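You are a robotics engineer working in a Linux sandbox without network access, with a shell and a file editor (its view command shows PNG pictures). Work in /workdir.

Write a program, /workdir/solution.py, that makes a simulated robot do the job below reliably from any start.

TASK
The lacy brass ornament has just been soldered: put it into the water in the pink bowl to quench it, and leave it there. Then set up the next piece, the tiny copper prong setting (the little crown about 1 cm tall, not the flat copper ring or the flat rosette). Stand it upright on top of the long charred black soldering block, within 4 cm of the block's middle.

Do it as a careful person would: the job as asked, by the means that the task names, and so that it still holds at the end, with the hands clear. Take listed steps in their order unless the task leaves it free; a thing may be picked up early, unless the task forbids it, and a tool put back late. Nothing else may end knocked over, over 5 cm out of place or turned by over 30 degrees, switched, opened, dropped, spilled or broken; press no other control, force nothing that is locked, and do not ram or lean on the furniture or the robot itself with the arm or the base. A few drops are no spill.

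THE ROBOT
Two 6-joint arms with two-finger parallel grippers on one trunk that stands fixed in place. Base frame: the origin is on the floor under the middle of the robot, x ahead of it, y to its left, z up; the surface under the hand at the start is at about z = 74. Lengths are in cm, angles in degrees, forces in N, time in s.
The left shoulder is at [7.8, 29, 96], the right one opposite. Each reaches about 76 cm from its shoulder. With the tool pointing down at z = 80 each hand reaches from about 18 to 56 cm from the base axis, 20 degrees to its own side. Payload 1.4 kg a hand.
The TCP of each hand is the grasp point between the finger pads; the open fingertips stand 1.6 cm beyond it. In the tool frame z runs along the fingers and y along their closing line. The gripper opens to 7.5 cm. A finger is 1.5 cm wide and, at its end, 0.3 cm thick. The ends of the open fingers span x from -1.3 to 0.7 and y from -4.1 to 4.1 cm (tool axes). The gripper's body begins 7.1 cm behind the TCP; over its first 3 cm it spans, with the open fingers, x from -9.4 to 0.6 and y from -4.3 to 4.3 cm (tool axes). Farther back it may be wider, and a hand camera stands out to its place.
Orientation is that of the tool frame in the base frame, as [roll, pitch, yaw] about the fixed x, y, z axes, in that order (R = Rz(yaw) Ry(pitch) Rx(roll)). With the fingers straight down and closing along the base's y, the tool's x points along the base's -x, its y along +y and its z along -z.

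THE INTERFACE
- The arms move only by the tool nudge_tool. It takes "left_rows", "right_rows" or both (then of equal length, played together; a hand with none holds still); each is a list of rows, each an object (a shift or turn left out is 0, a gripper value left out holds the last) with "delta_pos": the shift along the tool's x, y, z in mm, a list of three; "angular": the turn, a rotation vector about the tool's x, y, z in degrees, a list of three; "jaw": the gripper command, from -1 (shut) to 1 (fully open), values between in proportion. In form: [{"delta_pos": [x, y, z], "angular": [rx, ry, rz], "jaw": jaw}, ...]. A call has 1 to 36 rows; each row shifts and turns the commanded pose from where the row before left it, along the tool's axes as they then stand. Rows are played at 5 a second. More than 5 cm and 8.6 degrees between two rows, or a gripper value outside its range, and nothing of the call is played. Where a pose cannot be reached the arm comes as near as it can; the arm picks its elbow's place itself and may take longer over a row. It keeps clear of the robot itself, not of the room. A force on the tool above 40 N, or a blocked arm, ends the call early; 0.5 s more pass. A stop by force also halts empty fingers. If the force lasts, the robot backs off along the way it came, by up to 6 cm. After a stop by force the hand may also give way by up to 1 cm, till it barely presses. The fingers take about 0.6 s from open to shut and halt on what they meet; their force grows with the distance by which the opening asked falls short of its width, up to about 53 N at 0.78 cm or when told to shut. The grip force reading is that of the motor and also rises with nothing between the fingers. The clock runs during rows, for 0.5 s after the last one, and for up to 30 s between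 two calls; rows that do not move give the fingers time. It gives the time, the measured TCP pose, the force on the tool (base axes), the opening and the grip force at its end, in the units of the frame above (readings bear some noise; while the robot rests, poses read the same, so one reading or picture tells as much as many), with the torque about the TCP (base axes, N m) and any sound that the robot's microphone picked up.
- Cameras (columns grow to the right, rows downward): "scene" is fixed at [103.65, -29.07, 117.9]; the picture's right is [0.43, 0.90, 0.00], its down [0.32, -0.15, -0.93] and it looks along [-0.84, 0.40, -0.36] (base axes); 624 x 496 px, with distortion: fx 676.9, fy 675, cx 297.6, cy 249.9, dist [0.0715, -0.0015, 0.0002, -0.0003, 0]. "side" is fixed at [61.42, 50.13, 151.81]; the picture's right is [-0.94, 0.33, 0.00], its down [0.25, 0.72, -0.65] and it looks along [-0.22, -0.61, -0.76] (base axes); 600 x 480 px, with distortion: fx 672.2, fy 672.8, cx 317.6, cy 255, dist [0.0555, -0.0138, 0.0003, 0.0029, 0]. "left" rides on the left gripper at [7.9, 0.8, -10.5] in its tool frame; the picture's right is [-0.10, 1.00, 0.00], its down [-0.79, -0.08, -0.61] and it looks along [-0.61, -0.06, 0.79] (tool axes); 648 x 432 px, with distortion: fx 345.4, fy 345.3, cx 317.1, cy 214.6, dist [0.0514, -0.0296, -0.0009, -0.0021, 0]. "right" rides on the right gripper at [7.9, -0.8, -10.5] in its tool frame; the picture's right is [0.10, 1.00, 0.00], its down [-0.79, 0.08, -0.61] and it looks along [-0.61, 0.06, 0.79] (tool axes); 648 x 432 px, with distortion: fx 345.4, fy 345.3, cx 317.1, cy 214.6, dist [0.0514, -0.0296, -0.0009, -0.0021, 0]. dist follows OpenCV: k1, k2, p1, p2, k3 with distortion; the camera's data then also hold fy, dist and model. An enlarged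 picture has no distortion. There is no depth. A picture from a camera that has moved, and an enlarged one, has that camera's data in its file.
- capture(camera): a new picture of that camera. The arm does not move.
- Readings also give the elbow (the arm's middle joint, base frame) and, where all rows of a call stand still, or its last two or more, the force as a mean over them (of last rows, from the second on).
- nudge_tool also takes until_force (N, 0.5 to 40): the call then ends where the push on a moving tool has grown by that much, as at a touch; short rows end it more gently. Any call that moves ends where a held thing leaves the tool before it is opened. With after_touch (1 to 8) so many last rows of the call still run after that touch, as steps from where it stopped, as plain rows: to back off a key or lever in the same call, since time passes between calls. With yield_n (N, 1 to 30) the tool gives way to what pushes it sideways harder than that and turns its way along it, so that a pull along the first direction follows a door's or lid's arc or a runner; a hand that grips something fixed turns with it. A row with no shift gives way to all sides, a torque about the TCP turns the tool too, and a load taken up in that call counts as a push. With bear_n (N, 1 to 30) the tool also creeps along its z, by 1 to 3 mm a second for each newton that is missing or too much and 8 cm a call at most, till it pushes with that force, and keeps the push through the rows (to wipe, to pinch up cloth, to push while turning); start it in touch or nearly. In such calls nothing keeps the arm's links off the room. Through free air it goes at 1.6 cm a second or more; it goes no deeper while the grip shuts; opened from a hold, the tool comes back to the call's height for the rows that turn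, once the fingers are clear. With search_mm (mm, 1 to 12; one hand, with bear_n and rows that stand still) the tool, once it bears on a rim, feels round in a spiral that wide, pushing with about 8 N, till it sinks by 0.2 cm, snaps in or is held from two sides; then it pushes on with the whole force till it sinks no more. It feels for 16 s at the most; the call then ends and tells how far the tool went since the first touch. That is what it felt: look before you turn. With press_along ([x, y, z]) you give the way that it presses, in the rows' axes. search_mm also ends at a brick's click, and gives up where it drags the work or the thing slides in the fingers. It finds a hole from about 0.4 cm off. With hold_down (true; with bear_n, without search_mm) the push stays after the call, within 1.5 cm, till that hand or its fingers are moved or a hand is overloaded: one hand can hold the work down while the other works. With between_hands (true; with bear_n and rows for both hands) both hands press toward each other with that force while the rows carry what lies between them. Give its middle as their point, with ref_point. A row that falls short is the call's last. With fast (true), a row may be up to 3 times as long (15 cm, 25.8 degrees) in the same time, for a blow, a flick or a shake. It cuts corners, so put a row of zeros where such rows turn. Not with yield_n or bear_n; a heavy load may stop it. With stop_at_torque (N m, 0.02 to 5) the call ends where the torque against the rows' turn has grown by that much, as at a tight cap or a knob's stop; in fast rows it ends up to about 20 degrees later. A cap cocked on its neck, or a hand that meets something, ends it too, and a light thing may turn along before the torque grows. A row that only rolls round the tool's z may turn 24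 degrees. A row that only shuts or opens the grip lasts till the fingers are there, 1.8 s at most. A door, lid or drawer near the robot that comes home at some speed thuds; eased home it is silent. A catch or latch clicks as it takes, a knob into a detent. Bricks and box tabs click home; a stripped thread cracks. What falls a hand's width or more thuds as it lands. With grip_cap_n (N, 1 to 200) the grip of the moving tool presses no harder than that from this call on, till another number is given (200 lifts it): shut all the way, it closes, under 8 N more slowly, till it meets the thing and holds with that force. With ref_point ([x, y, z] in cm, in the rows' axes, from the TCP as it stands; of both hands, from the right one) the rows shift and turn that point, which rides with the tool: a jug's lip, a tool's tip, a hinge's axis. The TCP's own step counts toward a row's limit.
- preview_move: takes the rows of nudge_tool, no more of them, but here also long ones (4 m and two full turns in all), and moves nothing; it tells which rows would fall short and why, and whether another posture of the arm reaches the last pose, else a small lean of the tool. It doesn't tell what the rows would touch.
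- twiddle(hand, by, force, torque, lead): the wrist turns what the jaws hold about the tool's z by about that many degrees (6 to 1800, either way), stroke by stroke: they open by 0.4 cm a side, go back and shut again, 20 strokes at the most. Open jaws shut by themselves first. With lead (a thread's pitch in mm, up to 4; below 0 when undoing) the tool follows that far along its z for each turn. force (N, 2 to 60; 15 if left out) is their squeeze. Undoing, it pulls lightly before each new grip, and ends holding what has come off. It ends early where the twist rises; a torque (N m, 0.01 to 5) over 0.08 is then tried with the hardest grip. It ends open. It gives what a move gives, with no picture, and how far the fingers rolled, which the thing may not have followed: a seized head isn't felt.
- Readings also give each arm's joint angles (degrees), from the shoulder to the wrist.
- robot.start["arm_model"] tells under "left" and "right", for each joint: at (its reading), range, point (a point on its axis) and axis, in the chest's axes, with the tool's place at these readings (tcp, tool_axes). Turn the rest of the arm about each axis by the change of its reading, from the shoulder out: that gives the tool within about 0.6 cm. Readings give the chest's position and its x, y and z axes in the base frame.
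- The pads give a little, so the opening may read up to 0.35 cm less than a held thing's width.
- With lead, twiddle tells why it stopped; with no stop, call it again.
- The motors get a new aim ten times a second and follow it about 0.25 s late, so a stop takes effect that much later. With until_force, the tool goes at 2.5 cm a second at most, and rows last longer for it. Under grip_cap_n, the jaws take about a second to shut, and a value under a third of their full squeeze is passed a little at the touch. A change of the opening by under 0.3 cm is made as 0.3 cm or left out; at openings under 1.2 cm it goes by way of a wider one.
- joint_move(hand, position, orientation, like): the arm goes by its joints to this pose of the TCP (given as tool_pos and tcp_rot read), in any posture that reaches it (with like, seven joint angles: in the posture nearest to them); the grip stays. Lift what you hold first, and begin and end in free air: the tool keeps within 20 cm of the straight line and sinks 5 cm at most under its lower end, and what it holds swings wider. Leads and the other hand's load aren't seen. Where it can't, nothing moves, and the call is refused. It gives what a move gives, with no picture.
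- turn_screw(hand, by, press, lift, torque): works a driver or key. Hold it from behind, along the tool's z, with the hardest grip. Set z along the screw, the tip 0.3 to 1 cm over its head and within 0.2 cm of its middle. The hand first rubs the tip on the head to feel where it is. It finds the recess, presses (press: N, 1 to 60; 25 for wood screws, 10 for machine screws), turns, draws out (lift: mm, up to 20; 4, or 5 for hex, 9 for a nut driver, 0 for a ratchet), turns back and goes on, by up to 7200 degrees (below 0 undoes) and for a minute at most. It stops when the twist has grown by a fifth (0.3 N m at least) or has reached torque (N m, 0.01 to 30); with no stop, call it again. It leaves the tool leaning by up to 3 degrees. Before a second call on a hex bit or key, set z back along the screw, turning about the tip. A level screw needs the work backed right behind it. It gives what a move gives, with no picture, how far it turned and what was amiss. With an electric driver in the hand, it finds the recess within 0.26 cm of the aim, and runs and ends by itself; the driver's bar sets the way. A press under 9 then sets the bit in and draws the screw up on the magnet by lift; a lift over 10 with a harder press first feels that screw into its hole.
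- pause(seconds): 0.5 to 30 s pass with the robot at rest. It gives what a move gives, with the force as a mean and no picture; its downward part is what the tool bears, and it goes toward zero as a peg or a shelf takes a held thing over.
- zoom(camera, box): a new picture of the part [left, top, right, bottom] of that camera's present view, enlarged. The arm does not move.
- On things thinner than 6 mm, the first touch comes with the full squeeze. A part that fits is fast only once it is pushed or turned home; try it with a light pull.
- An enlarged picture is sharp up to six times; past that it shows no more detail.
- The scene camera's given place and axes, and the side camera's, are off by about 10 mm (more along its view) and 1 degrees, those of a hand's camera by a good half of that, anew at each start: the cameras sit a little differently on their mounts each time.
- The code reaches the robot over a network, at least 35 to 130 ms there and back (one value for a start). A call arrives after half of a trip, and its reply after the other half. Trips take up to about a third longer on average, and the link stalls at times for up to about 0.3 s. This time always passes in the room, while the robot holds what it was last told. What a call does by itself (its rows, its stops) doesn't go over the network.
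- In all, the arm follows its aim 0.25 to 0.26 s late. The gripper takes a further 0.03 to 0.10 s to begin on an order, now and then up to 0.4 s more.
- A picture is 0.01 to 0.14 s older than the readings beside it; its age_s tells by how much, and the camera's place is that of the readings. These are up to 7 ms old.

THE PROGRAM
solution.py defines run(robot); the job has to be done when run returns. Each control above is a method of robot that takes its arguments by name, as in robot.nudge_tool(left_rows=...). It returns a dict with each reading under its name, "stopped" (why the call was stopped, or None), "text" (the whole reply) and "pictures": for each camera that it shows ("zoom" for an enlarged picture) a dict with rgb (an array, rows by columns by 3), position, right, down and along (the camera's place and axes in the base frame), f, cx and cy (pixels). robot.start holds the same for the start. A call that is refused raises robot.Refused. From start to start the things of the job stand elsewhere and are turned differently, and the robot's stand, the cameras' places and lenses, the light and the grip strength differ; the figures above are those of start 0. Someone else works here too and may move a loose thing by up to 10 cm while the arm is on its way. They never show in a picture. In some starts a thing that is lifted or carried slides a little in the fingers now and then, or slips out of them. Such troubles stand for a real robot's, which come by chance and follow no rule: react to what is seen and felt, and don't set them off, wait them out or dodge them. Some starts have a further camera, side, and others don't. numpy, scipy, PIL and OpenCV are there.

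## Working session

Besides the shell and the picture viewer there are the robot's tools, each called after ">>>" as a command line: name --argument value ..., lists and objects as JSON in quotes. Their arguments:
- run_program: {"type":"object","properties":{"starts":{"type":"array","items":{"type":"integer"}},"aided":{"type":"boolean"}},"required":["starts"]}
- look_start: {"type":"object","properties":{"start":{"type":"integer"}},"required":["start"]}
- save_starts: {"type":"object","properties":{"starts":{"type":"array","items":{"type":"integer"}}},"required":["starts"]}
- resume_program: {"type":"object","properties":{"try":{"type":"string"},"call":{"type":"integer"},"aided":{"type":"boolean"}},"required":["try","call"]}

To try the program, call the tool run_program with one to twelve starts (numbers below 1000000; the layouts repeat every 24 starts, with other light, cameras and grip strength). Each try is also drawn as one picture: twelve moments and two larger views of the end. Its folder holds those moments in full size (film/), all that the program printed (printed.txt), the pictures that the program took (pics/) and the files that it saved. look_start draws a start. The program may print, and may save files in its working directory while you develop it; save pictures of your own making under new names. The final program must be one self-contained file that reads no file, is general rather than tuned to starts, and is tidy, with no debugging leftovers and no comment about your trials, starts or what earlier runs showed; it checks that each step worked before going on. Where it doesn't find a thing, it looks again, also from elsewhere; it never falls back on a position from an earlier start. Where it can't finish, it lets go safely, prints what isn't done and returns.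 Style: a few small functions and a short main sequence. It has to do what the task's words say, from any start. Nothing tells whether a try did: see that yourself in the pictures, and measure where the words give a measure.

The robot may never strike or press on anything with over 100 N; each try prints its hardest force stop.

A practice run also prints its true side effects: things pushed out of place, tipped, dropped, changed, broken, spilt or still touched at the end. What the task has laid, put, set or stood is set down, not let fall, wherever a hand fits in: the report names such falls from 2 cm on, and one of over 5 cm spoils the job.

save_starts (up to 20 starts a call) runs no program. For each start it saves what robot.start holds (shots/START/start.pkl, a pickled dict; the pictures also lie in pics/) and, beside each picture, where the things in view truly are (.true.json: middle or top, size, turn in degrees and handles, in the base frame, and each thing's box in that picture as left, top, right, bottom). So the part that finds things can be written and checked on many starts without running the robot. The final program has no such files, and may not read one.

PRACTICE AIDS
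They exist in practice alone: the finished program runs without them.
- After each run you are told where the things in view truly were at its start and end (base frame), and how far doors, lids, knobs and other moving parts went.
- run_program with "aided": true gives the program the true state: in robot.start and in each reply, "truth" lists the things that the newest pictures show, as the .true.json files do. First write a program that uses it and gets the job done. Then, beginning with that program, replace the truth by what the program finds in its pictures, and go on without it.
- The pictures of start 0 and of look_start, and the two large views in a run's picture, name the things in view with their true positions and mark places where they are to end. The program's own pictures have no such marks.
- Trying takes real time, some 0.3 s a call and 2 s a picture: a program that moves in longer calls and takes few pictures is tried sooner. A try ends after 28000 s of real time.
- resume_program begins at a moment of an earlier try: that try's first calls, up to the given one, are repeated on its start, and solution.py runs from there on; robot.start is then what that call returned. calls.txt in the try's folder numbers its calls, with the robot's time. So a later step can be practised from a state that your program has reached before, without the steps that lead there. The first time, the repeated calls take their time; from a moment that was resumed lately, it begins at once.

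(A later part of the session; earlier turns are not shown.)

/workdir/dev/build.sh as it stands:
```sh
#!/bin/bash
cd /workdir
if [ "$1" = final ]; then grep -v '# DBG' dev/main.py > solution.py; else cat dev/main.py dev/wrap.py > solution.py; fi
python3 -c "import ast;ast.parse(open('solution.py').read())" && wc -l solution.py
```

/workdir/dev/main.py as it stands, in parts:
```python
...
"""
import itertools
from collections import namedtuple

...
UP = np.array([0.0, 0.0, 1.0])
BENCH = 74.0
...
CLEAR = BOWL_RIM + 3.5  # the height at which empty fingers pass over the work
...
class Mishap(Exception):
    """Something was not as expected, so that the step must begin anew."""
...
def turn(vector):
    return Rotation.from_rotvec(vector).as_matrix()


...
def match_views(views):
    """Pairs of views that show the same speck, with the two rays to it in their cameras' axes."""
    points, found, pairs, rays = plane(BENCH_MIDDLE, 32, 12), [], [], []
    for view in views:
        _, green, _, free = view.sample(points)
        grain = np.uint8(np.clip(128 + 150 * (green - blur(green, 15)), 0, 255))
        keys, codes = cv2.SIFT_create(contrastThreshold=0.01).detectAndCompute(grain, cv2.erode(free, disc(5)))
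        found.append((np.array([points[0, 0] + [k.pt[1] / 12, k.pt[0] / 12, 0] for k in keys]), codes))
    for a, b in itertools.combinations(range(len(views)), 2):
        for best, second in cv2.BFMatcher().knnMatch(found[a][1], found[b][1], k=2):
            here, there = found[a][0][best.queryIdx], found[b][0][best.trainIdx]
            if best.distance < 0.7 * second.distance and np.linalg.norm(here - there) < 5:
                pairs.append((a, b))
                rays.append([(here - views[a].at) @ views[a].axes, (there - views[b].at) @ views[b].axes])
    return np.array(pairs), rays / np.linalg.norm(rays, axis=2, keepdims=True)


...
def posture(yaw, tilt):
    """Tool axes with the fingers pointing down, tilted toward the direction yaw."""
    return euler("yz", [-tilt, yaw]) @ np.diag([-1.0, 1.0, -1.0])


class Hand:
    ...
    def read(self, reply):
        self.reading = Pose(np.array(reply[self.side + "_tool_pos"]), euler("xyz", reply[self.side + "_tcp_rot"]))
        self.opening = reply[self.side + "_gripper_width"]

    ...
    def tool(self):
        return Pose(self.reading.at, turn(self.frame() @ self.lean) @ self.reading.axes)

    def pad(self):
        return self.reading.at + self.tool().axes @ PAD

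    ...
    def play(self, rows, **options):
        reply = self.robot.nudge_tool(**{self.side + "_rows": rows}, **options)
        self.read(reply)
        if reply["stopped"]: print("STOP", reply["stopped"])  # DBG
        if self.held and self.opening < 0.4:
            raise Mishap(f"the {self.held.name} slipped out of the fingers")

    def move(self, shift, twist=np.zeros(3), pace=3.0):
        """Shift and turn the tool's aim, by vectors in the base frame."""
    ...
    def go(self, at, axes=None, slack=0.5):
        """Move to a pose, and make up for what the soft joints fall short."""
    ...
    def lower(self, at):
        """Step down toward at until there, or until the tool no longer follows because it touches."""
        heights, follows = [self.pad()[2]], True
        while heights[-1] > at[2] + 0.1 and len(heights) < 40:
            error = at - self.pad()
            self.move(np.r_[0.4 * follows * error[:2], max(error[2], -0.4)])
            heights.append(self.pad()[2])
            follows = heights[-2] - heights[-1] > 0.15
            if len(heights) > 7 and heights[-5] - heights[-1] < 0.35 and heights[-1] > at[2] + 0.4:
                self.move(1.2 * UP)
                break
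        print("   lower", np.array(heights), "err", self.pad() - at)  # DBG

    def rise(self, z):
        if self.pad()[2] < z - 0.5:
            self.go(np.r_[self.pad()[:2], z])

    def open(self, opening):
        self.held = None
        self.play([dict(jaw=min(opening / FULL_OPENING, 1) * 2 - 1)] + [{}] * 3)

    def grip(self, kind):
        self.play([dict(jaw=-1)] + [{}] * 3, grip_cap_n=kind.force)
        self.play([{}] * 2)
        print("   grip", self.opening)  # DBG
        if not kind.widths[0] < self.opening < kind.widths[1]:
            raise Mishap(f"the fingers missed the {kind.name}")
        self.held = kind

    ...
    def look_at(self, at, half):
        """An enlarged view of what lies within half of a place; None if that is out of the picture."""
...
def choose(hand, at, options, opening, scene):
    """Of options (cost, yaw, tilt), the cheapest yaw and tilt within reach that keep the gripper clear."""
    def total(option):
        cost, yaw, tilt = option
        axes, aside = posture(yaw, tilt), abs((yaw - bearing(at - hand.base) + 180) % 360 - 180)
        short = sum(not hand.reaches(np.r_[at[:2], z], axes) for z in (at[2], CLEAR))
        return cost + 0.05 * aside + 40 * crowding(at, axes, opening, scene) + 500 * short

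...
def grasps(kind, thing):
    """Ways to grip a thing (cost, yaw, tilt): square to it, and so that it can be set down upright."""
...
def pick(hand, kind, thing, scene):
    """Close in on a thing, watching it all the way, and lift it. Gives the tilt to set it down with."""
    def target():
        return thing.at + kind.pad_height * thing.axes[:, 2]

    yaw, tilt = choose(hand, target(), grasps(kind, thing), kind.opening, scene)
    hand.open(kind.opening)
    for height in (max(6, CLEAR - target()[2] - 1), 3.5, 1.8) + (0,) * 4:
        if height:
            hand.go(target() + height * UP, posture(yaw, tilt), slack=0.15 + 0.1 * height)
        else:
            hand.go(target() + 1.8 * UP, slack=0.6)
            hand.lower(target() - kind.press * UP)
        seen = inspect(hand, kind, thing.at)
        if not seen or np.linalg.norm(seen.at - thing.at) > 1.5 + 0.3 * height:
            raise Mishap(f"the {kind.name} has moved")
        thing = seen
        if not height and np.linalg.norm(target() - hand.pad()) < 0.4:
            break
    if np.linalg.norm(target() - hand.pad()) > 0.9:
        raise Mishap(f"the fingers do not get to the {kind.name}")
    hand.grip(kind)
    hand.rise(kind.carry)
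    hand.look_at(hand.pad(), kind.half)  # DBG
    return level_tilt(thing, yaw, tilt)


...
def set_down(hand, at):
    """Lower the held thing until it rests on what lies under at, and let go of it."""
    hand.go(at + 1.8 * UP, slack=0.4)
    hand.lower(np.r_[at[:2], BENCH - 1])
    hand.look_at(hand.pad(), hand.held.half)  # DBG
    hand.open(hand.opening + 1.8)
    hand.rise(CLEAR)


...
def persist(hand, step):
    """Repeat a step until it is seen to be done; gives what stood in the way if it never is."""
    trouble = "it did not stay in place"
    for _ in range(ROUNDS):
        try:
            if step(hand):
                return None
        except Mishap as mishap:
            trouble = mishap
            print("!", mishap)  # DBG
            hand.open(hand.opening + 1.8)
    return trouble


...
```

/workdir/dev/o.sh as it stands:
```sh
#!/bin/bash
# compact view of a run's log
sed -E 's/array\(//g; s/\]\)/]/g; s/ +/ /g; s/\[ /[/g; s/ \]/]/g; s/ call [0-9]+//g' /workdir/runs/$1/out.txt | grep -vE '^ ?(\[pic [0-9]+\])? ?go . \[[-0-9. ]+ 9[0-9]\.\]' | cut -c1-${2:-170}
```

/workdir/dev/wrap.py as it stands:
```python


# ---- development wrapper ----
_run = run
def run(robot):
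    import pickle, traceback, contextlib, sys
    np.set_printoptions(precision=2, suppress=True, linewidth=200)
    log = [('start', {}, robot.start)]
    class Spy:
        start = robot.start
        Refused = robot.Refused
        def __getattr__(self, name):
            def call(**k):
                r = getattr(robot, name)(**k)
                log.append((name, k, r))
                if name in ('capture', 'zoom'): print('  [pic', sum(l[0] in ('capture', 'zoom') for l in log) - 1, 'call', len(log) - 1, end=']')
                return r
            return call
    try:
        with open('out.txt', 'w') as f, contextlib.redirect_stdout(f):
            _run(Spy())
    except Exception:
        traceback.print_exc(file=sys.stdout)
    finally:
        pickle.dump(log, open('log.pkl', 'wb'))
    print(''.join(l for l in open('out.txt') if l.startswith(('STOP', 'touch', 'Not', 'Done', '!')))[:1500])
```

View /workdir/start0/pics/000_side.png

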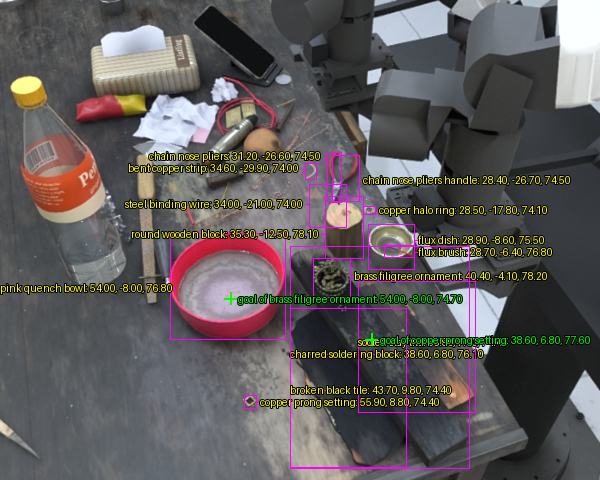

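```bash
cd /workdir && grep -h STOP runs/*/out.txt runs/*/printed.txt 2>/dev/null | sed 's/row [0-9]*/row N/' | sort | uniq -c; cd dev && python3 - <<'E'
s=open('main.py').read()
def rep(a,b):
    global s
    assert s.count(a)==1,(s.count(a),a)
    s=s.replace(a,b)
rep('''        if self.held and self.opening < 0.4:
            raise Mishap(f"the {self.held.name} slipped out of the fingers")
''','''        if self.held and (self.opening < 0.4 or "left the tool" in (reply["stopped"] or "")):
            lost, self.held = self.held, None
            raise Mishap(f"the {lost.name} slipped out of the fingers")
        if reply["stopped"]:
            raise Mishap(f"the arm was {reply['stopped']}")
''')
rep('''            if len(heights) > 7 and heights[-5] - heights[-1] < 0.35 and heights[-1] > at[2] + 0.4:
                self.move(1.2 * UP)
                break
''','''            under_way = len(heights) > (6 if heights[0] - heights[-1] > 0.5 else 11)
            if under_way and heights[-5] - heights[-1] < 0.35 and heights[-1] > at[2] + 0.4:
                self.move(1.2 * UP)
                break
''')
rep('''    def grip(self, kind):''','''    def let_go(self):
        """Lower what is held until it rests, open the fingers and lift them clear."""
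        if self.held:
            with contextlib.suppress(Mishap):
                self.lower(np.r_[self.pad()[:2], BENCH - 1])
        if self.held: self.look_at(self.pad(), self.held.half)  # DBG
        self.open(self.opening + 1.8)
        self.rise(CLEAR)

    def grip(self, kind):''')
rep("import itertools\n","import contextlib\nimport itertools\n")
rep('''    hand.lower(np.r_[at[:2], BENCH - 1])
    hand.look_at(hand.pad(), hand.held.half)  # DBG
    hand.open(hand.opening + 1.8)
    hand.rise(CLEAR)
''','''    hand.let_go()
''')
rep('''            hand.open(hand.opening + 1.8)
    return trouble''','''            with contextlib.suppress(Mishap):
                hand.let_go()
    return trouble''')
rep('''        except Mishap as mishap:
            trouble = mishap''','''        except (Mishap, hand.robot.Refused) as mishap:
            trouble = mishap''')
rep('''    return np.array(pairs), rays /''','''    if len(pairs) < 60:
        raise Mishap("too little of the bench shows to calibrate the camera")
    return np.array(pairs), rays /''')
rep('''    for a, b in itertools.combinations(range(len(views)), 2):''','''    for a, b in itertools.combinations([i for i, (specks, _) in enumerate(found) if len(specks) > 1], 2):''')
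rep('''    yaw, tilt = choose(hand, target(), grasps(kind, thing), kind.opening, scene)
    hand.open(kind.opening)
    for height in (max(6, CLEAR - target()[2] - 1), 3.5, 1.8) + (0,) * 4:
        if height:
            hand.go(target() + height * UP, posture(yaw, tilt), slack=0.15 + 0.1 * height)
''','''    def aligned(slack):
        error = target() - hand.pad()
        return max(np.linalg.norm(error[:2]), abs(error[2]) - 0.15) < slack

    yaw, tilt = choose(hand, np.maximum(target(), (BENCH + 0.7) * UP - 99 * (1 - UP)), grasps(kind, thing), kind.opening, scene)
    axes = posture(yaw, tilt)
    hand.open(kind.opening)
    for height in (max(6, CLEAR - target()[2] - 1), 3.5, 1.8) + (0,) * 4:
        if height:
            back = max(height - 3.5, 0) * axes[:, 2] * (1 - UP)
            hand.go(target() + height * UP - back, axes, slack=0.15 + 0.1 * height)
''')
rep('''        if not height and np.linalg.norm(target() - hand.pad()) < 0.4:
            break
    if np.linalg.norm(target() - hand.pad()) > 0.9:''','''        if not height and aligned(0.4):
            break
    if not aligned(0.8):''')
rep('''np.maximum(target(), (BENCH + 0.7) * UP - 99 * (1 - UP))''','''target()''')
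rep('''    def total(option):
        cost, yaw, tilt = option
''','''    at = np.r_[at[:2], max(at[2], BENCH + 0.7)]

    def total(option):
        cost, yaw, tilt = option
''')
open('main.py','w').write(s)
E
./build.sh
```

```text
      7 STOPPED stopped in row N (right hand): the held thing left the tool; the commanded pose is now the measured one
805 solution.py
```

>>> run_program --starts '[1,3,4,5,6,8]' --aided true

```text
start 1: the program ran to its end; ended at 165 s after 141 calls; force stops 0; side effects: none; picture: runs/009_start1/film.png
truly, at the start (base frame, cm): brass filigree ornament middle [40.4, 0.9, 78.2], turned -90.0 degrees; pink quench bowl middle [54.0, -3.0, 76.8], turned -90.0 degrees; copper prong setting middle [51.1, 8.5, 74.4], turned 119.0 degrees; charred soldering block middle [38.6, 11.8, 76.1], turned -90.0 degrees; round wooden block middle [35.3, -7.5, 78.1], turned -90.0 degrees; flux brush middle [28.7, -1.4, 76.8], turned -91.0 degrees; sooted clay tile middle [33.9, 12.4, 74.4], turned -90.0 degrees; copper halo ring middle [28.5, -12.8, 74.1], turned -90.0 degrees; steel binding wire middle [34.0, -16.0, 74.0], turned -90.0 degrees; flux dish middle [28.9, -3.6, 75.5], turned -90.0 degrees; chain nose pliers handle middle [28.4, -21.7, 74.5], turned to 0.0 degrees (shut 0.0, open 35.0); jump ring middle [36.5, -20.2, 74.0], turned -90.0 degrees; chain nose pliers middle [31.2, -21.6, 74.5], turned -90.0 degrees; bent copper strip middle [34.6, -24.9, 74.0], turned -90.0 degrees; bent wire snippet middle [38.9, -22.7, 74.0], turned -90.0 degrees; broken black tile middle [43.7, 14.8, 74.4], turned -90.0 degrees
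truly, at the end (base frame, cm): brass filigree ornament middle [53.9, -3.3, 75.3], turned -145.0 degrees; pink quench bowl middle [54.0, -3.0, 76.8], turned -90.0 degrees; copper prong setting middle [38.9, 11.3, 77.8], turned 151.0 degrees; charred soldering block middle [38.6, 11.7, 76.1], turned -90.0 degrees; rusty chasing punch middle [34.4, -39.2, 74.6], turned -90.0 degrees; fine copper wire middle [34.2, -33.3, 74.0], turned -90.0 degrees; fine copper wire middle [34.9, -39.2, 74.0], turned -90.0 degrees; fine copper wire middle [35.1, -38.9, 74.0], turned -90.0 degrees; bright copper wire middle [36.2, -31.4, 74.2], turned -90.0 degrees; thick copper wire middle [37.2, -31.9, 74.1], turned -90.0 degrees; clay crucible middle [40.5, -33.2, 75.4], turned -98.0 degrees; brass square middle [36.6, -29.4, 74.0], turned -90.0 degrees; brass shanked ball burr middle [32.9, -43.7, 74.2], turned -90.0 degrees; chain nose pliers middle [31.2, -21.6, 74.5], turned -90.0 degrees; bent copper strip middle [34.6, -24.9, 74.0], turned -90.0 degrees; chain nose pliers handle middle [28.4, -21.7, 74.5], turned to 0.0 degrees (shut 0.0, open 35.0)
truly, parts that move: chain nose pliers handle turns from 0 (shut) to 35 (open) degrees: 0 at the start, 0 to 0 on the way, 0 at the end; blue lined tool drawer slides from 0 (shut) to 330 (open) mm: 0 at the start, 0 to 0 on the way, 0 at the end
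Done: the ornament lies in the water and the crown stands on the block.

start 3: the program ran to its end; ended at 157 s after 133 calls; force stops 0; side effects: none; picture: runs/009_start3/film.png
truly, at the start (base frame, cm): brass filigree ornament middle [40.4, -4.1, 78.2], turned -90.0 degrees; pink quench bowl middle [54.0, -8.0, 76.8], turned -90.0 degrees; copper prong setting middle [55.0, 9.9, 74.4], turned 176.0 degrees; charred soldering block middle [38.6, 6.8, 76.1], turned -90.0 degrees; flux brush middle [28.7, -6.4, 76.8], turned -91.0 degrees; round wooden block middle [35.3, -12.5, 78.1], turned -90.0 degrees; flux dish middle [28.9, -8.6, 75.5], turned -90.0 degrees; sooted clay tile middle [33.9, 7.4, 74.4], turned -90.0 degrees; copper halo ring middle [28.5, -17.8, 74.1], turned -90.0 degrees; broken black tile middle [43.7, 9.8, 74.4], turned -90.0 degrees; steel binding wire middle [34.0, -21.0, 74.0], turned -90.0 degrees; chain nose pliers handle middle [28.4, -26.7, 74.5], turned to 0.0 degrees (shut 0.0, open 35.0); chain nose pliers middle [31.2, -26.6, 74.5], turned -90.0 degrees; bent copper strip middle [34.6, -29.9, 74.0], turned -90.0 degrees; tiny copper rosette middle [48.5, -18.1, 74.1], turned -90.0 degrees; blue lined tool drawer middle [44.5, -11.2, 67.2], slid to 0.0 (shut 0.0, open 33.0)
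truly, at the end (base frame, cm): brass filigree ornament middle [53.7, -8.5, 75.3], turned -149.0 degrees; pink quench bowl middle [54.0, -8.0, 76.8], turned -90.0 degrees; copper prong setting middle [38.6, 6.6, 77.8], turned 144.0 degrees; charred soldering block middle [38.7, 6.8, 76.1], turned -90.0 degrees; chain nose pliers middle [31.2, -26.6, 74.5], turned -90.0 degrees; chain nose pliers handle middle [28.4, -26.7, 74.5], turned to 0.0 degrees (shut 0.0, open 35.0); bent copper strip middle [34.6, -29.9, 74.0], turned -90.0 degrees; fine copper wire middle [34.2, -38.3, 74.0], turned -90.0 degrees; bright copper wire middle [36.2, -36.4, 74.2], turned -90.0 degrees; brass square middle [36.6, -34.4, 74.0], turned -90.0 degrees; thick copper wire middle [37.2, -36.9, 74.1], turned -90.0 degrees; clay crucible middle [40.5, -38.2, 75.4], turned -98.0 degrees; bright copper wire middle [39.1, -33.9, 74.1], turned -90.0 degrees; rusty chasing punch middle [34.4, -44.2, 74.6], turned -90.0 degrees; fine copper wire middle [35.1, -43.9, 74.0], turned -90.0 degrees; fine copper wire middle [34.9, -44.2, 74.0], turned -90.0 degrees
truly, parts that move: chain nose pliers handle turns from 0 (shut) to 35 (open) degrees: 0 at the start, 0 to 0 on the way, 0 at the end; blue lined tool drawer slides from 0 (shut) to 330 (open) mm: 0 at the start, 0 to 0 on the way, 0 at the end
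Done: the ornament lies in the water and the crown stands on the block.

start 4: the program ran to its end; ended at 199 s after 163 calls; force stops 0; side effects: none; picture: runs/009_start4/film.png
truly, at the start (base frame, cm): brass filigree ornament middle [35.3, -3.5, 78.2], turned 82.0 degrees; pink quench bowl middle [49.0, -8.0, 76.8], turned -90.0 degrees; copper prong setting middle [47.3, 19.7, 74.4], turned -158.0 degrees; charred soldering block middle [33.6, 6.8, 76.1], turned -90.0 degrees; rusty chasing punch middle [29.4, -44.2, 74.6], turned -90.0 degrees; fine copper wire middle [29.9, -44.2, 74.0], turned -90.0 degrees; fine copper wire middle [30.1, -43.9, 74.0], turned -90.0 degrees; brass shanked ball burr middle [27.9, -48.7, 74.2], turned -90.0 degrees; clay crucible middle [35.5, -38.2, 75.4], turned -98.0 degrees; fine copper wire middle [29.2, -38.3, 74.0], turned -90.0 degrees; red wire coil middle [36.0, -49.1, 75.9], turned -90.0 degrees; brass sheet middle [34.8, -49.4, 74.0], turned -90.0 degrees; thick copper wire middle [32.2, -36.9, 74.1], turned -90.0 degrees; bright copper wire middle [31.2, -36.4, 74.2], turned -90.0 degrees; rotary handpiece middle [40.4, -40.6, 75.3], turned -90.0 degrees; brass square middle [31.6, -34.4, 74.0], turned -90.0 degrees
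truly, at the end (base frame, cm): brass filigree ornament middle [49.7, -7.7, 75.3], turned 27.0 degrees; pink quench bowl middle [49.0, -8.0, 76.8], turned -90.0 degrees; copper prong setting middle [33.4, 6.7, 77.8], turned 140.0 degrees; charred soldering block middle [33.6, 6.7, 76.1], turned -90.0 degrees; bright copper wire middle [31.2, -36.4, 74.2], turned -90.0 degrees; clay crucible middle [35.5, -38.2, 75.4], turned -98.0 degrees; brass square middle [31.6, -34.4, 74.0], turned -90.0 degrees; chain nose pliers middle [26.2, -26.6, 74.5], turned -90.0 degrees; thick copper wire middle [32.2, -36.9, 74.1], turned -90.0 degrees; fine copper wire middle [29.2, -38.3, 74.0], turned -90.0 degrees; bent copper strip middle [29.6, -29.9, 74.0], turned -90.0 degrees; bright copper wire middle [34.1, -33.9, 74.1], turned -90.0 degrees; chain nose pliers handle middle [23.4, -26.7, 74.5], turned to 0.0 degrees (shut 0.0, open 35.0); rusty chasing punch middle [29.4, -44.2, 74.6], turned -90.0 degrees; jump ring middle [31.5, -25.2, 74.0], turned -90.0 degrees; fine copper wire middle [30.1, -43.9, 74.0], turned -90.0 degrees
truly, parts that move: chain nose pliers handle turns from 0 (shut) to 35 (open) degrees: 0 at the start, 0 to 0 on the way, 0 at the end; blue lined tool drawer slides from 0 (shut) to 330 (open) mm: 0 at the start, 0 to 0 on the way, 0 at the end
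STOP stopped in row 4 (right hand): the held thing left the tool; the commanded pose is now the measured one
! the ornament slipped out of the fingers
Done: the ornament lies in the water and the crown stands on the block.

start 5: the program ran to its end; ended at 180 s after 161 calls; force stops 0; side effects: none; picture: runs/009_start5/film.png
truly, at the start (base frame, cm): brass filigree ornament middle [45.4, -4.1, 78.2], turned -90.0 degrees; pink quench bowl middle [59.0, -8.0, 76.8], turned -90.0 degrees; copper prong setting middle [59.3, 8.1, 74.4], turned -54.0 degrees; charred soldering block middle [43.6, 6.8, 76.1], turned -90.0 degrees; flux brush middle [33.7, -6.4, 76.8], turned -91.0 degrees; flux dish middle [33.9, -8.6, 75.5], turned -90.0 degrees; round wooden block middle [40.3, -12.5, 78.1], turned -90.0 degrees; copper halo ring middle [33.5, -17.8, 74.1], turned -90.0 degrees; sooted clay tile middle [38.9, 7.4, 74.4], turned -90.0 degrees; chain nose pliers handle middle [33.4, -26.7, 74.5], turned to 0.0 degrees (shut 0.0, open 35.0); steel binding wire middle [39.0, -21.0, 74.0], turned -90.0 degrees; chain nose pliers middle [36.2, -26.6, 74.5], turned -90.0 degrees; broken black tile middle [48.7, 9.8, 74.4], turned -90.0 degrees; bent copper strip middle [39.6, -29.9, 74.0], turned -90.0 degrees; brass square middle [41.6, -34.4, 74.0], turned -90.0 degrees; tiny copper rosette middle [53.5, -18.1, 74.1], turned -90.0 degrees
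truly, at the end (base frame, cm): brass filigree ornament middle [58.6, -8.4, 75.3], turned -150.0 degrees; pink quench bowl middle [59.0, -8.1, 76.8], turned -90.0 degrees; copper prong setting middle [43.8, 6.6, 77.8], turned -31.0 degrees; charred soldering block middle [43.6, 6.7, 76.1], turned -90.0 degrees; chain nose pliers handle middle [33.4, -26.7, 74.5], turned to 0.0 degrees (shut 0.0, open 35.0); chain nose pliers middle [36.2, -26.6, 74.5], turned -90.0 degrees; fine copper wire middle [39.2, -38.3, 74.0], turned -90.0 degrees; bent copper strip middle [39.6, -29.9, 74.0], turned -90.0 degrees; bright copper wire middle [41.2, -36.4, 74.2], turned -90.0 degrees; brass square middle [41.6, -34.4, 74.0], turned -90.0 degrees; thick copper wire middle [42.2, -36.9, 74.1], turned -90.0 degrees; rusty chasing punch middle [39.4, -44.2, 74.6], turned -90.0 degrees; fine copper wire middle [40.1, -43.9, 74.0], turned -90.0 degrees; fine copper wire middle [39.9, -44.2, 74.0], turned -90.0 degrees; bright copper wire middle [44.1, -33.9, 74.1], turned -90.0 degrees; jump ring middle [41.5, -25.2, 74.0], turned -90.0 degrees
truly, parts that move: chain nose pliers handle turns from 0 (shut) to 35 (open) degrees: 0 at the start, 0 to 0 on the way, 0 at the end; blue lined tool drawer slides from 0 (shut) to 330 (open) mm: 0 at the start, 0 to 0 on the way, 0 at the end
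Done: the ornament lies in the water and the crown stands on the block.

start 6: the program ran to its end; ended at 157 s after 135 calls; force stops 0; side effects: none; picture: runs/009_start6/film.png
truly, at the start (base frame, cm): brass filigree ornament middle [40.4, -4.1, 78.2], turned -90.0 degrees; pink quench bowl middle [54.0, -8.0, 76.8], turned -90.0 degrees; copper prong setting middle [52.1, 16.2, 74.4], turned 144.0 degrees; charred soldering block middle [38.6, 6.8, 76.1], turned -90.0 degrees; rusty chasing punch middle [34.4, -44.2, 74.6], turned -90.0 degrees; brass shanked ball burr middle [32.9, -48.7, 74.2], turned -90.0 degrees; fine copper wire middle [34.9, -44.2, 74.0], turned -90.0 degrees; fine copper wire middle [35.1, -43.9, 74.0], turned -90.0 degrees; fine copper wire middle [34.2, -38.3, 74.0], turned -90.0 degrees; sooted clay tile middle [33.9, 7.4, 74.4], turned -90.0 degrees; small plastic disc middle [31.0, -55.9, 74.2], turned -90.0 degrees; bright copper wire middle [36.2, -36.4, 74.2], turned -90.0 degrees; thick copper wire middle [37.2, -36.9, 74.1], turned -90.0 degrees; clay crucible middle [40.5, -38.2, 75.4], turned -98.0 degrees; red wire coil middle [41.0, -49.1, 75.9], turned -90.0 degrees; brass square middle [36.6, -34.4, 74.0], turned -90.0 degrees
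truly, at the end (base frame, cm): brass filigree ornament middle [53.6, -8.3, 75.3], turned -149.0 degrees; pink quench bowl middle [54.0, -7.9, 76.8], turned -90.0 degrees; copper prong setting middle [38.6, 6.6, 77.8], turned 144.0 degrees; charred soldering block middle [38.6, 6.7, 76.1], turned -90.0 degrees; chain nose pliers middle [31.2, -26.6, 74.5], turned -90.0 degrees; chain nose pliers handle middle [28.4, -26.7, 74.5], turned to 0.0 degrees (shut 0.0, open 35.0); bent copper strip middle [34.6, -29.9, 74.0], turned -90.0 degrees; fine copper wire middle [34.2, -38.3, 74.0], turned -90.0 degrees; bright copper wire middle [36.2, -36.4, 74.2], turned -90.0 degrees; brass square middle [36.6, -34.4, 74.0], turned -90.0 degrees; thick copper wire middle [37.2, -36.9, 74.1], turned -90.0 degrees; clay crucible middle [40.5, -38.2, 75.4], turned -98.0 degrees; bright copper wire middle [39.1, -33.9, 74.1], turned -90.0 degrees; rusty chasing punch middle [34.4, -44.2, 74.6], turned -90.0 degrees; fine copper wire middle [35.1, -43.9, 74.0], turned -90.0 degrees; fine copper wire middle [34.9, -44.2, 74.0], turned -90.0 degrees
truly, parts that move: chain nose pliers handle turns from 0 (shut) to 35 (open) degrees: 0 at the start, 0 to 0 on the way, 0 at the end; blue lined tool drawer slides from 0 (shut) to 330 (open) mm: 0 at the start, 0 to 0 on the way, 0 at the end
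Done: the ornament lies in the water and the crown stands on the block.

start 8: the program ran to its end; ended at 149 s after 135 calls; force stops 0; side effects: none; picture: runs/009_start8/film.png
truly, at the start (base frame, cm): brass filigree ornament middle [35.4, -4.1, 78.2], turned -90.0 degrees; pink quench bowl middle [49.0, -8.0, 76.8], turned -90.0 degrees; copper prong setting middle [51.3, 18.0, 74.4], turned 84.0 degrees; charred soldering block middle [33.6, 6.8, 76.1], turned -90.0 degrees; round wooden block middle [30.3, -12.5, 78.1], turned -90.0 degrees; flux brush middle [23.7, -6.4, 76.8], turned -91.0 degrees; flux dish middle [23.9, -8.6, 75.5], turned -90.0 degrees; broken black tile middle [38.7, 9.8, 74.4], turned -90.0 degrees; sooted clay tile middle [28.9, 7.4, 74.4], turned -90.0 degrees; copper halo ring middle [23.5, -17.8, 74.1], turned -90.0 degrees; steel binding wire middle [29.0, -21.0, 74.0], turned -90.0 degrees; chain nose pliers handle middle [23.4, -26.7, 74.5], turned to 0.0 degrees (shut 0.0, open 35.0); jump ring middle [31.5, -25.2, 74.0], turned -90.0 degrees; chain nose pliers middle [26.2, -26.6, 74.5], turned -90.0 degrees; bent copper strip middle [29.6, -29.9, 74.0], turned -90.0 degrees; tiny copper rosette middle [43.5, -18.1, 74.1], turned -90.0 degrees
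truly, at the end (base frame, cm): brass filigree ornament middle [48.6, -8.5, 75.3], turned -148.0 degrees; pink quench bowl middle [49.0, -8.0, 76.8], turned -90.0 degrees; copper prong setting middle [33.8, 6.5, 77.8], turned 49.0 degrees; charred soldering block middle [33.6, 6.7, 76.1], turned -90.0 degrees; bright copper wire middle [31.2, -36.4, 74.2], turned -90.0 degrees; clay crucible middle [35.5, -38.2, 75.4], turned -98.0 degrees; brass square middle [31.6, -34.4, 74.0], turned -90.0 degrees; chain nose pliers middle [26.2, -26.6, 74.5], turned -90.0 degrees; thick copper wire middle [32.2, -36.9, 74.1], turned -90.0 degrees; bent copper strip middle [29.6, -29.9, 74.0], turned -90.0 degrees; fine copper wire middle [29.2, -38.3, 74.0], turned -90.0 degrees; bright copper wire middle [34.1, -33.9, 74.1], turned -90.0 degrees; chain nose pliers handle middle [23.4, -26.7, 74.5], turned to 0.0 degrees (shut 0.0, open 35.0); rusty chasing punch middle [29.4, -44.2, 74.6], turned -90.0 degrees; jump ring middle [31.5, -25.2, 74.0], turned -90.0 degrees; fine copper wire middle [30.1, -43.9, 74.0], turned -90.0 degrees
truly, parts that move: chain nose pliers handle turns from 0 (shut) to 35 (open) degrees: 0 at the start, 0 to 0 on the way, 0 at the end; blue lined tool drawer slides from 0 (shut) to 330 (open) mm: 0 at the start, 0 to 0 on the way, 0 at the end
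Done: the ornament lies in the water and the crown stands on the block.
```

```bash
cd /workdir && for s in 1 3 4 5 6 8; do echo == $s; dev/o.sh 009_start$s 150 | grep -E 'survey|block|lace|choose|grip|bowl|lower|crown \[|!' | sed -E 's/\[pic [0-9]+\]//g; s/ +/ /g' | awk '/crown \[/{printf "%s", $0; next} {print}' | cut -c1-210; done
```

```text
== 1
 survey right [8.29 -0.8 -11.01] [-2.96 0.35 1.73] 924 bowl 1.372603 [53.13 -3.07 80.1]
 block 0.9904243 [38.27 11.25 77.47] 100.50000000000001
 lace [0.18 0.19 0.21 0.21 0.21]
 choose [0. 83.72 10.] 2.0 crowding 0.0
 lower [80.44 79.94 79.5 79.2 78.85 78.68] err [-0.03 -0.05 0.02]
 grip 4.78
 choose [10.5 29.75 20.] 10.5 crowding 0.0
 bowl 1.0468506 [54.17 -3. 79.6]
 lower [77.49 77.15 76.75 76.55 76.15 75.8 75.62 75.6 75.55 75.51] err [0.57 0.27 2.58]
 survey right [8.28 -0.79 -10.98] [-2.88 0.42 1.59] 957 bowl 1.3595396 [53.67 -2.83 79.6]
 block 1.0321896 [38.31 11.59 77.36] 99.0
 lace [0.4 0.59 0.66 0.64 0.59]
 survey left [7.32 0.3 -10.26] [3.14 1.95 -4.82] 1529 bowl 1.4312744 [53.48 -3.31 80.09]
 block 0.9981243 [38.28 10.95 77.38] 100.50000000000001
 crown [0.17 0.2 0.16] crown [0.91 0.65 0.88] choose [6. -60.62 25.] 7.7 crowding 0.0
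 crown [0.94 0.86 0.9] crown [0.94 0.92 0.9] crown [0.94 0.88 0.9] lower [76.72 76.28 75.99 75.49 75.11 75.09 75.06 75.01 74.98] err [0.09 -0.07 1.94]
 crown [0.94 0.79 0.91] grip 1.08
 choose [0. -30.54 25.] 0.0 crowding 0.0
 lower [79.58 79.25 78.94 78.5 78.39 78.35 78.34 78.3] err [0.17 -0.01 5.41]
 survey left [7.32 0.3 -10.28] [3.35 2.01 -5.21] 1448 bowl 1.3936199 [53.32 -3.47 80.08]
 block 1.015595 [38.47 10.84 77.39] 99.0
 crown [0.88 0.55 0.85]Done: the ornament lies in the water and the crown stands on the block.
== 3
 survey right [8.42 -0.22 -11.79] [0.46 2.46 -1.59] 1518 bowl 1.3208851 [53.29 -7.14 80.12]
 block 1.0672501 [38.34 7.25 77.4] 100.50000000000001
 lace [0.14 0.16 0.19 0.19 0.19]
 choose [0.18 -275.77 10.] 2.4 crowding 0.0
 lower [80.78 80.38 80.01 79.63 79.14 78.86] err [-0.02 0.01 0.1]
 grip 4.76
 choose [5.85 25.79 15.] 5.9 crowding 0.0
 bowl 1.0557203 [54.11 -7.59 79.87]
 lower [77.27 76.92 76.43 76.1 76. 75.88 75.8 75.74 75.72] err [0.28 0.09 2.79]
 survey right [8.43 -0.21 -11.83] [0.36 2.62 -1.53] 1489 bowl 1.3487948 [53.45 -7.15 80.11]
 block 1.0476741 [38.5 7.2 77.39] 100.50000000000001
 lace [0.59 0.59 0.68 0.61 0.63]
 survey left [8.29 0.8 -10.67] [2.09 2.73 1.35] 2055 bowl 1.2313968 [53.3 -8.71 80.09]
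 block 1.0885481 [38.34 5.58 77.39] 99.0
 crown [0.19 0.23 0.16] crown [0.93 0.87 0.88] choose [2. -4.65 15.] 2.9 crowding 0.0
 crown [0.95 0.71 0.89] crown [0.96 0.86 0.9] crown [0.96 0.91 0.9] lower [76.65 76.25 75.67 75.45 75.21 75.04 74.99 74.99 74.94] err [-0. 0.06 1.79]
 crown [0.95 0.9 0.9] grip 1.1
 choose [0. -37.05 15.] 0.0 crowding 0.0
 lower [79.64 79.31 79. 78.75 78.38 78.34 78.31 78.27 78.23] err [0.05 -0.07 5.38]
 survey left [8.26 0.8 -10.61] [2.04 2.95 1.42] 2001 bowl 1.2572112 [53.3 -8.86 80.09]
 block 1.0849032 [38.28 5.85 77.39] 99.0
 crown [0.88 0.61 0.85]Done: the ornament lies in the water and the crown stands on the block.
== 4
 survey right [7.98 -0.43 -9.32] [-1.41 -0.63 0.91] 2017 bowl 1.4095596 [48.83 -8.17 79.6]
 block 0.99479294 [33.57 6.52 77.4] 99.0
 lace [0.22 0.22 0.24 0.24 0.23]
 choose [0.31 81.26 10.] 2.3 crowding 0.0
 lower [80.19 79.88 79.52 79.12 78.77 78.57] err [-0.04 0.08 0.05]
 grip 4.77
! the ornament slipped out of the fingers
 survey right [7.99 -0.44 -9.35] [-1.43 -0.51 1.18] 1881 bowl 1.5009834 [48.83 -8.17 79.6]
 block 1.006193 [33.37 6.83 77.39] 99.0
 lace [0.23 0.23 0.24 0.25 0.24]
 choose [0.03 80.3 10.] 2.0 crowding 0.0
 lower [80.27 79.99 79.6 79.24 78.77 78.56] err [0. 0.06 0.07]
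 grip 4.77
 choose [0. 27.01 9.38] 0.0 crowding 0.0
 bowl 0.92674565 [49. -8.17 79.6]
 lower [77.49 77.19 76.87 76.44 75.93 75.58 75.56 75.54 75.55 75.53] err [-0.05 -0.02 2.56]
 survey right [8. -0.44 -9.35] [-1.38 -0.65 0.97] 2043 bowl 1.5330926 [48.83 -8.17 79.6]
 block 0.99501395 [33.45 6.86 77.38] 99.0
 lace [0.67 0.69 0.74 0.73 0.72]
 survey left [9.04 0.73 -10.89] [-1.33 -0.12 0.99] 1433 bowl 1.5075471 [48.71 -7.88 80.09]
 block 1.0345082 [33.62 6.29 77.38] 100.50000000000001
 crown [0.18 0.22 0.16] crown [0.93 0.76 0.9] choose [0. 22.5 10.] 1.8 crowding 0.0
 crown [0.94 0.69 0.9] crown [0.95 0.79 0.9] crown [0.95 0.88 0.89] lower [76.19 75.66 75.1 74.72 74.57 74.52 74.5 74.48] err [-0.18 0.06 1.7]
 crown [0.95 0.91 0.9] grip 1.08
 choose [0. -40.65 10.] 0.0 crowding 0.0
 lower [79.59 79.31 78.84 78.5 78.11 78.01 77.99 77.96 77.94] err [-0.02 -0.01 5.02]
 survey left [9.04 0.72 -10.89] [-1.21 -0.14 0.82] 1367 bowl 1.4351976 [48.87 -7.87 80.09]
 block 1.0316372 [33.78 6.29 77.37] 100.50000000000001
 crown [0.82 0.52 0.81]Done: the ornament lies in the water and the crown stands on the block.
== 5
 survey right [8.19 -0.98 -10.06] [-1.32 -2.92 -0.19] 1440 bowl 1.3369803 [58.5 -8.67 79.6]
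 block 0.9802419 [43.49 5.46 77.39] 99.0
 lace [0.18 0.17 0.2 0.2 0.19]
 choose [0.41 82.21 10.] 2.8 crowding 0.0
 lower [80.13 79.65 79.17 78.99 78.68 78.29 78.14] err [0.07 -0.01 -0.02]
 grip 4.77
 choose [15.68 22.11 25.] 20.1 crowding 0.11
 bowl 1.0081832 [59.18 -8.49 78.96]
 lower [77.39 76.89 76.55 76.25 75.8 75.57 75.13 74.88 74.71 74.7 74.63 74.59] err [0.43 0.16 1.68]
 survey right [8.21 -0.98 -10.1] [-1.47 -3.05 -0.5] 1472 bowl 1.3430855 [58.67 -8.83 79.6]
 block 1.0080773 [43.58 5.65 77.38] 99.0
 lace [0.54 0.54 0.61 0.59 0.58]
 survey left [8.13 1.14 -10.2] [2.06 -2.18 -4.04] 1611 bowl 1.2978344 [58.37 -7.05 80.07]
 block 1.0405686 [43.32 7.19 77.4] 100.50000000000001
 crown [0.21 0.23 0.15] crown [0.27 0.58 0.3] crown [0.9 0.74 0.86] choose [8. -54.53 30.] 9.7 crowding 0.0
 crown [0.92 0.89 0.88] crown [0.92 0.74 0.88] crown [0.92 0.68 0.87] lower [75.63 75.22 75.3 75.33 74.95 74.65 74.6 74.5 74.49 74.48] err [0.37 -0.18 1.88]
 crown [0.91 0.65 0.87] lower [75.61 75.62 75.65 75.71 75.71 75.51 75.08 74.8 74.52 74.5 74.48 74.48] err [0.25 -0.1 1.94]
 crown [0.91 0.74 0.87] grip 1.06
 choose [0. -31.43 30.] 0.0 crowding 0.0
 lower [79.7 79.45 78.94 78.51 78.1 77.74 77.58 77.59 77.56 77.54] err [0.66 -0.45 4.59]
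 survey left [8.16 1.15 -10.24] [1.86 -2.2 -4.27] 1628 bowl 1.3671426 [58.37 -7.06 80.08]
 block 1.0588077 [43.43 6.94 77.39] 100.50000000000001
 crown [0.83 0.64 0.82]Done: the ornament lies in the water and the crown stands on the block.
== 6
 survey right [8.27 -0.88 -10.48] [-0.32 2.78 -1.73] 1115 bowl 1.3928214 [53.3 -7.14 80.09]
 block 1.008619 [38.15 7.28 77.41] 100.50000000000001
 lace [0.15 0.16 0.19 0.19 0.18]
 choose [0.17 -276.12 10.] 2.4 crowding 0.0
 lower [80.75 80.41 80.1 79.6 79.09 78.79] err [-0.03 0.04 0.05]
 grip 4.76
 choose [6.51 25.78 15.] 6.5 crowding 0.0
 bowl 1.0144937 [54.13 -7.44 79.85]
 lower [77.46 77.02 76.72 76.26 75.98 75.61 75.51 75.48 75.46 75.42] err [0.22 0.02 2.53]
 survey right [8.28 -0.88 -10.5] [-0.31 2.9 -1.63] 1056 bowl 1.367465 [53.3 -6.99 80.09]
 block 1.0061252 [38.32 7.12 77.39] 100.50000000000001
 lace [0.55 0.55 0.66 0.64 0.6]
 survey left [7.03 0.33 -9.68] [-1.41 0.78 0.19] 1629 bowl 1.25528 [53.5 -8.22 80.08]
 block 1.0366428 [38.56 5.97 77.39] 99.0
 crown [0.19 0.21 0.18] crown [0.9 0.66 0.86] choose [0. -36.02 10.] 0.9 crowding 0.0
 crown [0.92 0.57 0.87] crown [0.92 0.69 0.88] crown [0.91 0.78 0.87] lower [75.95 75.72 75.28 75.04 74.65 74.58 74.56 74.52 74.5] err [0.11 0.1 1.83]
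 crown [0.93 0.87 0.88] grip 1.09
 choose [0. -36.45 10.] 0.0 crowding 0.0
 lower [79.43 79.2 78.91 78.45 78.07 78.02 78. 77.96 77.94] err [0.03 -0.04 4.99]
 survey left [7.03 0.33 -9.67] [-1.39 0.74 0.08] 1584 bowl 1.2912494 [53.49 -8.22 80.08]
 block 1.0445883 [38.62 5.9 77.39] 99.0
 crown [0.85 0.58 0.83]Done: the ornament lies in the water and the crown stands on the block.
== 8
 survey right [7.53 -0.9 -10.76] [-0.22 -1.85 -2.28] 1114 bowl 1.4359514 [49. -8.5 79.6]
 block 0.9699591 [33.35 7.83 77.41] 99.0
 lace [0.22 0.21 0.24 0.25 0.23]
 choose [0.22 84.07 10.] 2.3 crowding 0.0
 lower [80.21 80.18 79.93 79.48 79.04 78.57] err [0.01 -0.06 0.06]
 grip 4.78
 choose [0. 26.55 9.34] 0.0 crowding 0.0
 bowl 1.0423334 [49.17 -8.33 79.6]
 lower [77.15 76.83 76.46 75.95 75.64 75.35 75.34 75.3 75.32] err [0.07 -0.02 2.37]
 survey right [7.53 -0.89 -10.76] [-0.15 -1.96 -2.43] 1159 bowl 1.4695083 [48.54 -8.4 80.15]
 block 1.0136257 [33.4 7.88 77.39] 99.0
 lace [0.66 0.67 0.75 0.71 0.69]
 survey left [8.08 0.55 -10.39] [-0.21 -0.44 3.06] 985 bowl 1.3139912 [48.89 -8.06 80.08]
 block 1.0786119 [33.74 6.16 77.38] 100.50000000000001
 crown [0.17 0.21 0.14] crown [0.91 0.78 0.84] choose [0. -4.75 10.] 0.5 crowding 0.0
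 crown [0.95 0.6 0.88] crown [0.96 0.74 0.89] crown [0.96 0.84 0.89] lower [76.5 76.02 75.44 75.03 74.63 74.59 74.58 74.56 74.54] err [-0.11 0.02 1.65]
 crown [0.95 0.9 0.9] grip 1.08
 choose [0. -40.68 10.] 0.0 crowding 0.0
 lower [79.44 79.27 78.88 78.41 78.09 78.07 78.05 78.01 78.] err [0.07 -0.08 5.08]
 survey left [8.08 0.54 -10.37] [-0.22 -0.21 2.67] 919 bowl 1.3590963 [48.73 -8.05 80.09]
 block 1.0346589 [33.57 6.18 77.39] 100.50000000000001
 crown [0.86 0.56 0.83]Done: the ornament lies in the water and the crown stands on the block.
```

View /workdir/runs/009_start4/film.png

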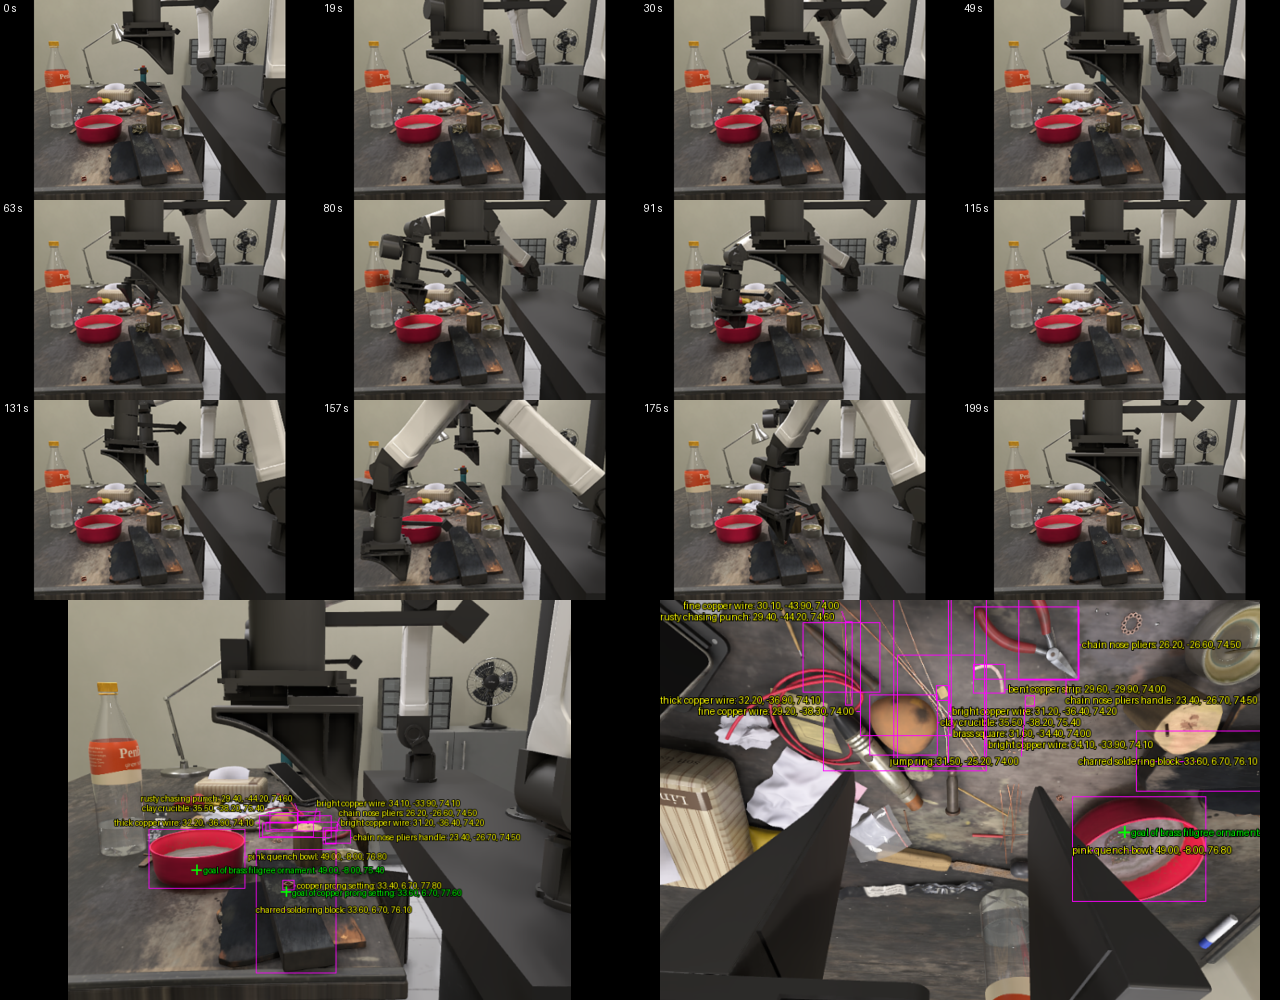

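```bash
cd /workdir/dev && cat > exp.py <<'E'


# ---- practice experiment: drop things once to exercise the recovery ----
MODE = "@MODE@"
_carry, _dropped = carry, {}
def carry(hand, at, level, scene):
    kind = hand.held
    rng = np.random.default_rng(int(hand.robot.start["left_tool_pos"][0] * 1000))
    if kind.name not in _dropped:
        _dropped[kind.name] = 1
        ax = hand.tool().axes
        if kind.name == "crown":
            frac = rng.uniform(0, 0.6)
            p = hand.pad() + frac * (np.r_[at[:2], hand.pad()[2]] - hand.pad())
            hand.go(p, turn(ax[:, 1] * np.radians(-rng.uniform(15, 35))) @ ax)
        else:
            frac = rng.uniform(0.12, 0.5)
            p = hand.pad() + frac * (np.r_[at[:2], hand.pad()[2]] - hand.pad())
            hand.go(p)
        print("! drop at", hand.pad(), frac)
        hand.open(hand.opening + 2)
        raise Mishap("dropped on purpose")
    _carry(hand, at, level, scene)
if MODE == "crown":
    def quench(hand): return True
if MODE == "ornament":
    def set_up(hand): return True
E
cat > build.sh <<'E'
#!/bin/bash
cd /workdir
if [ "$1" = final ]; then grep -v '# DBG' dev/main.py > solution.py
elif [ -n "$1" ]; then (cat dev/main.py; sed "s/@MODE@/$1/" dev/${2:-exp}.py; cat dev/wrap.py) > solution.py
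else cat dev/main.py dev/wrap.py > solution.py; fi
python3 -c "import ast;ast.parse(open('solution.py').read())" && wc -l solution.py
E
./build.sh both
```

```text
832 solution.py
```

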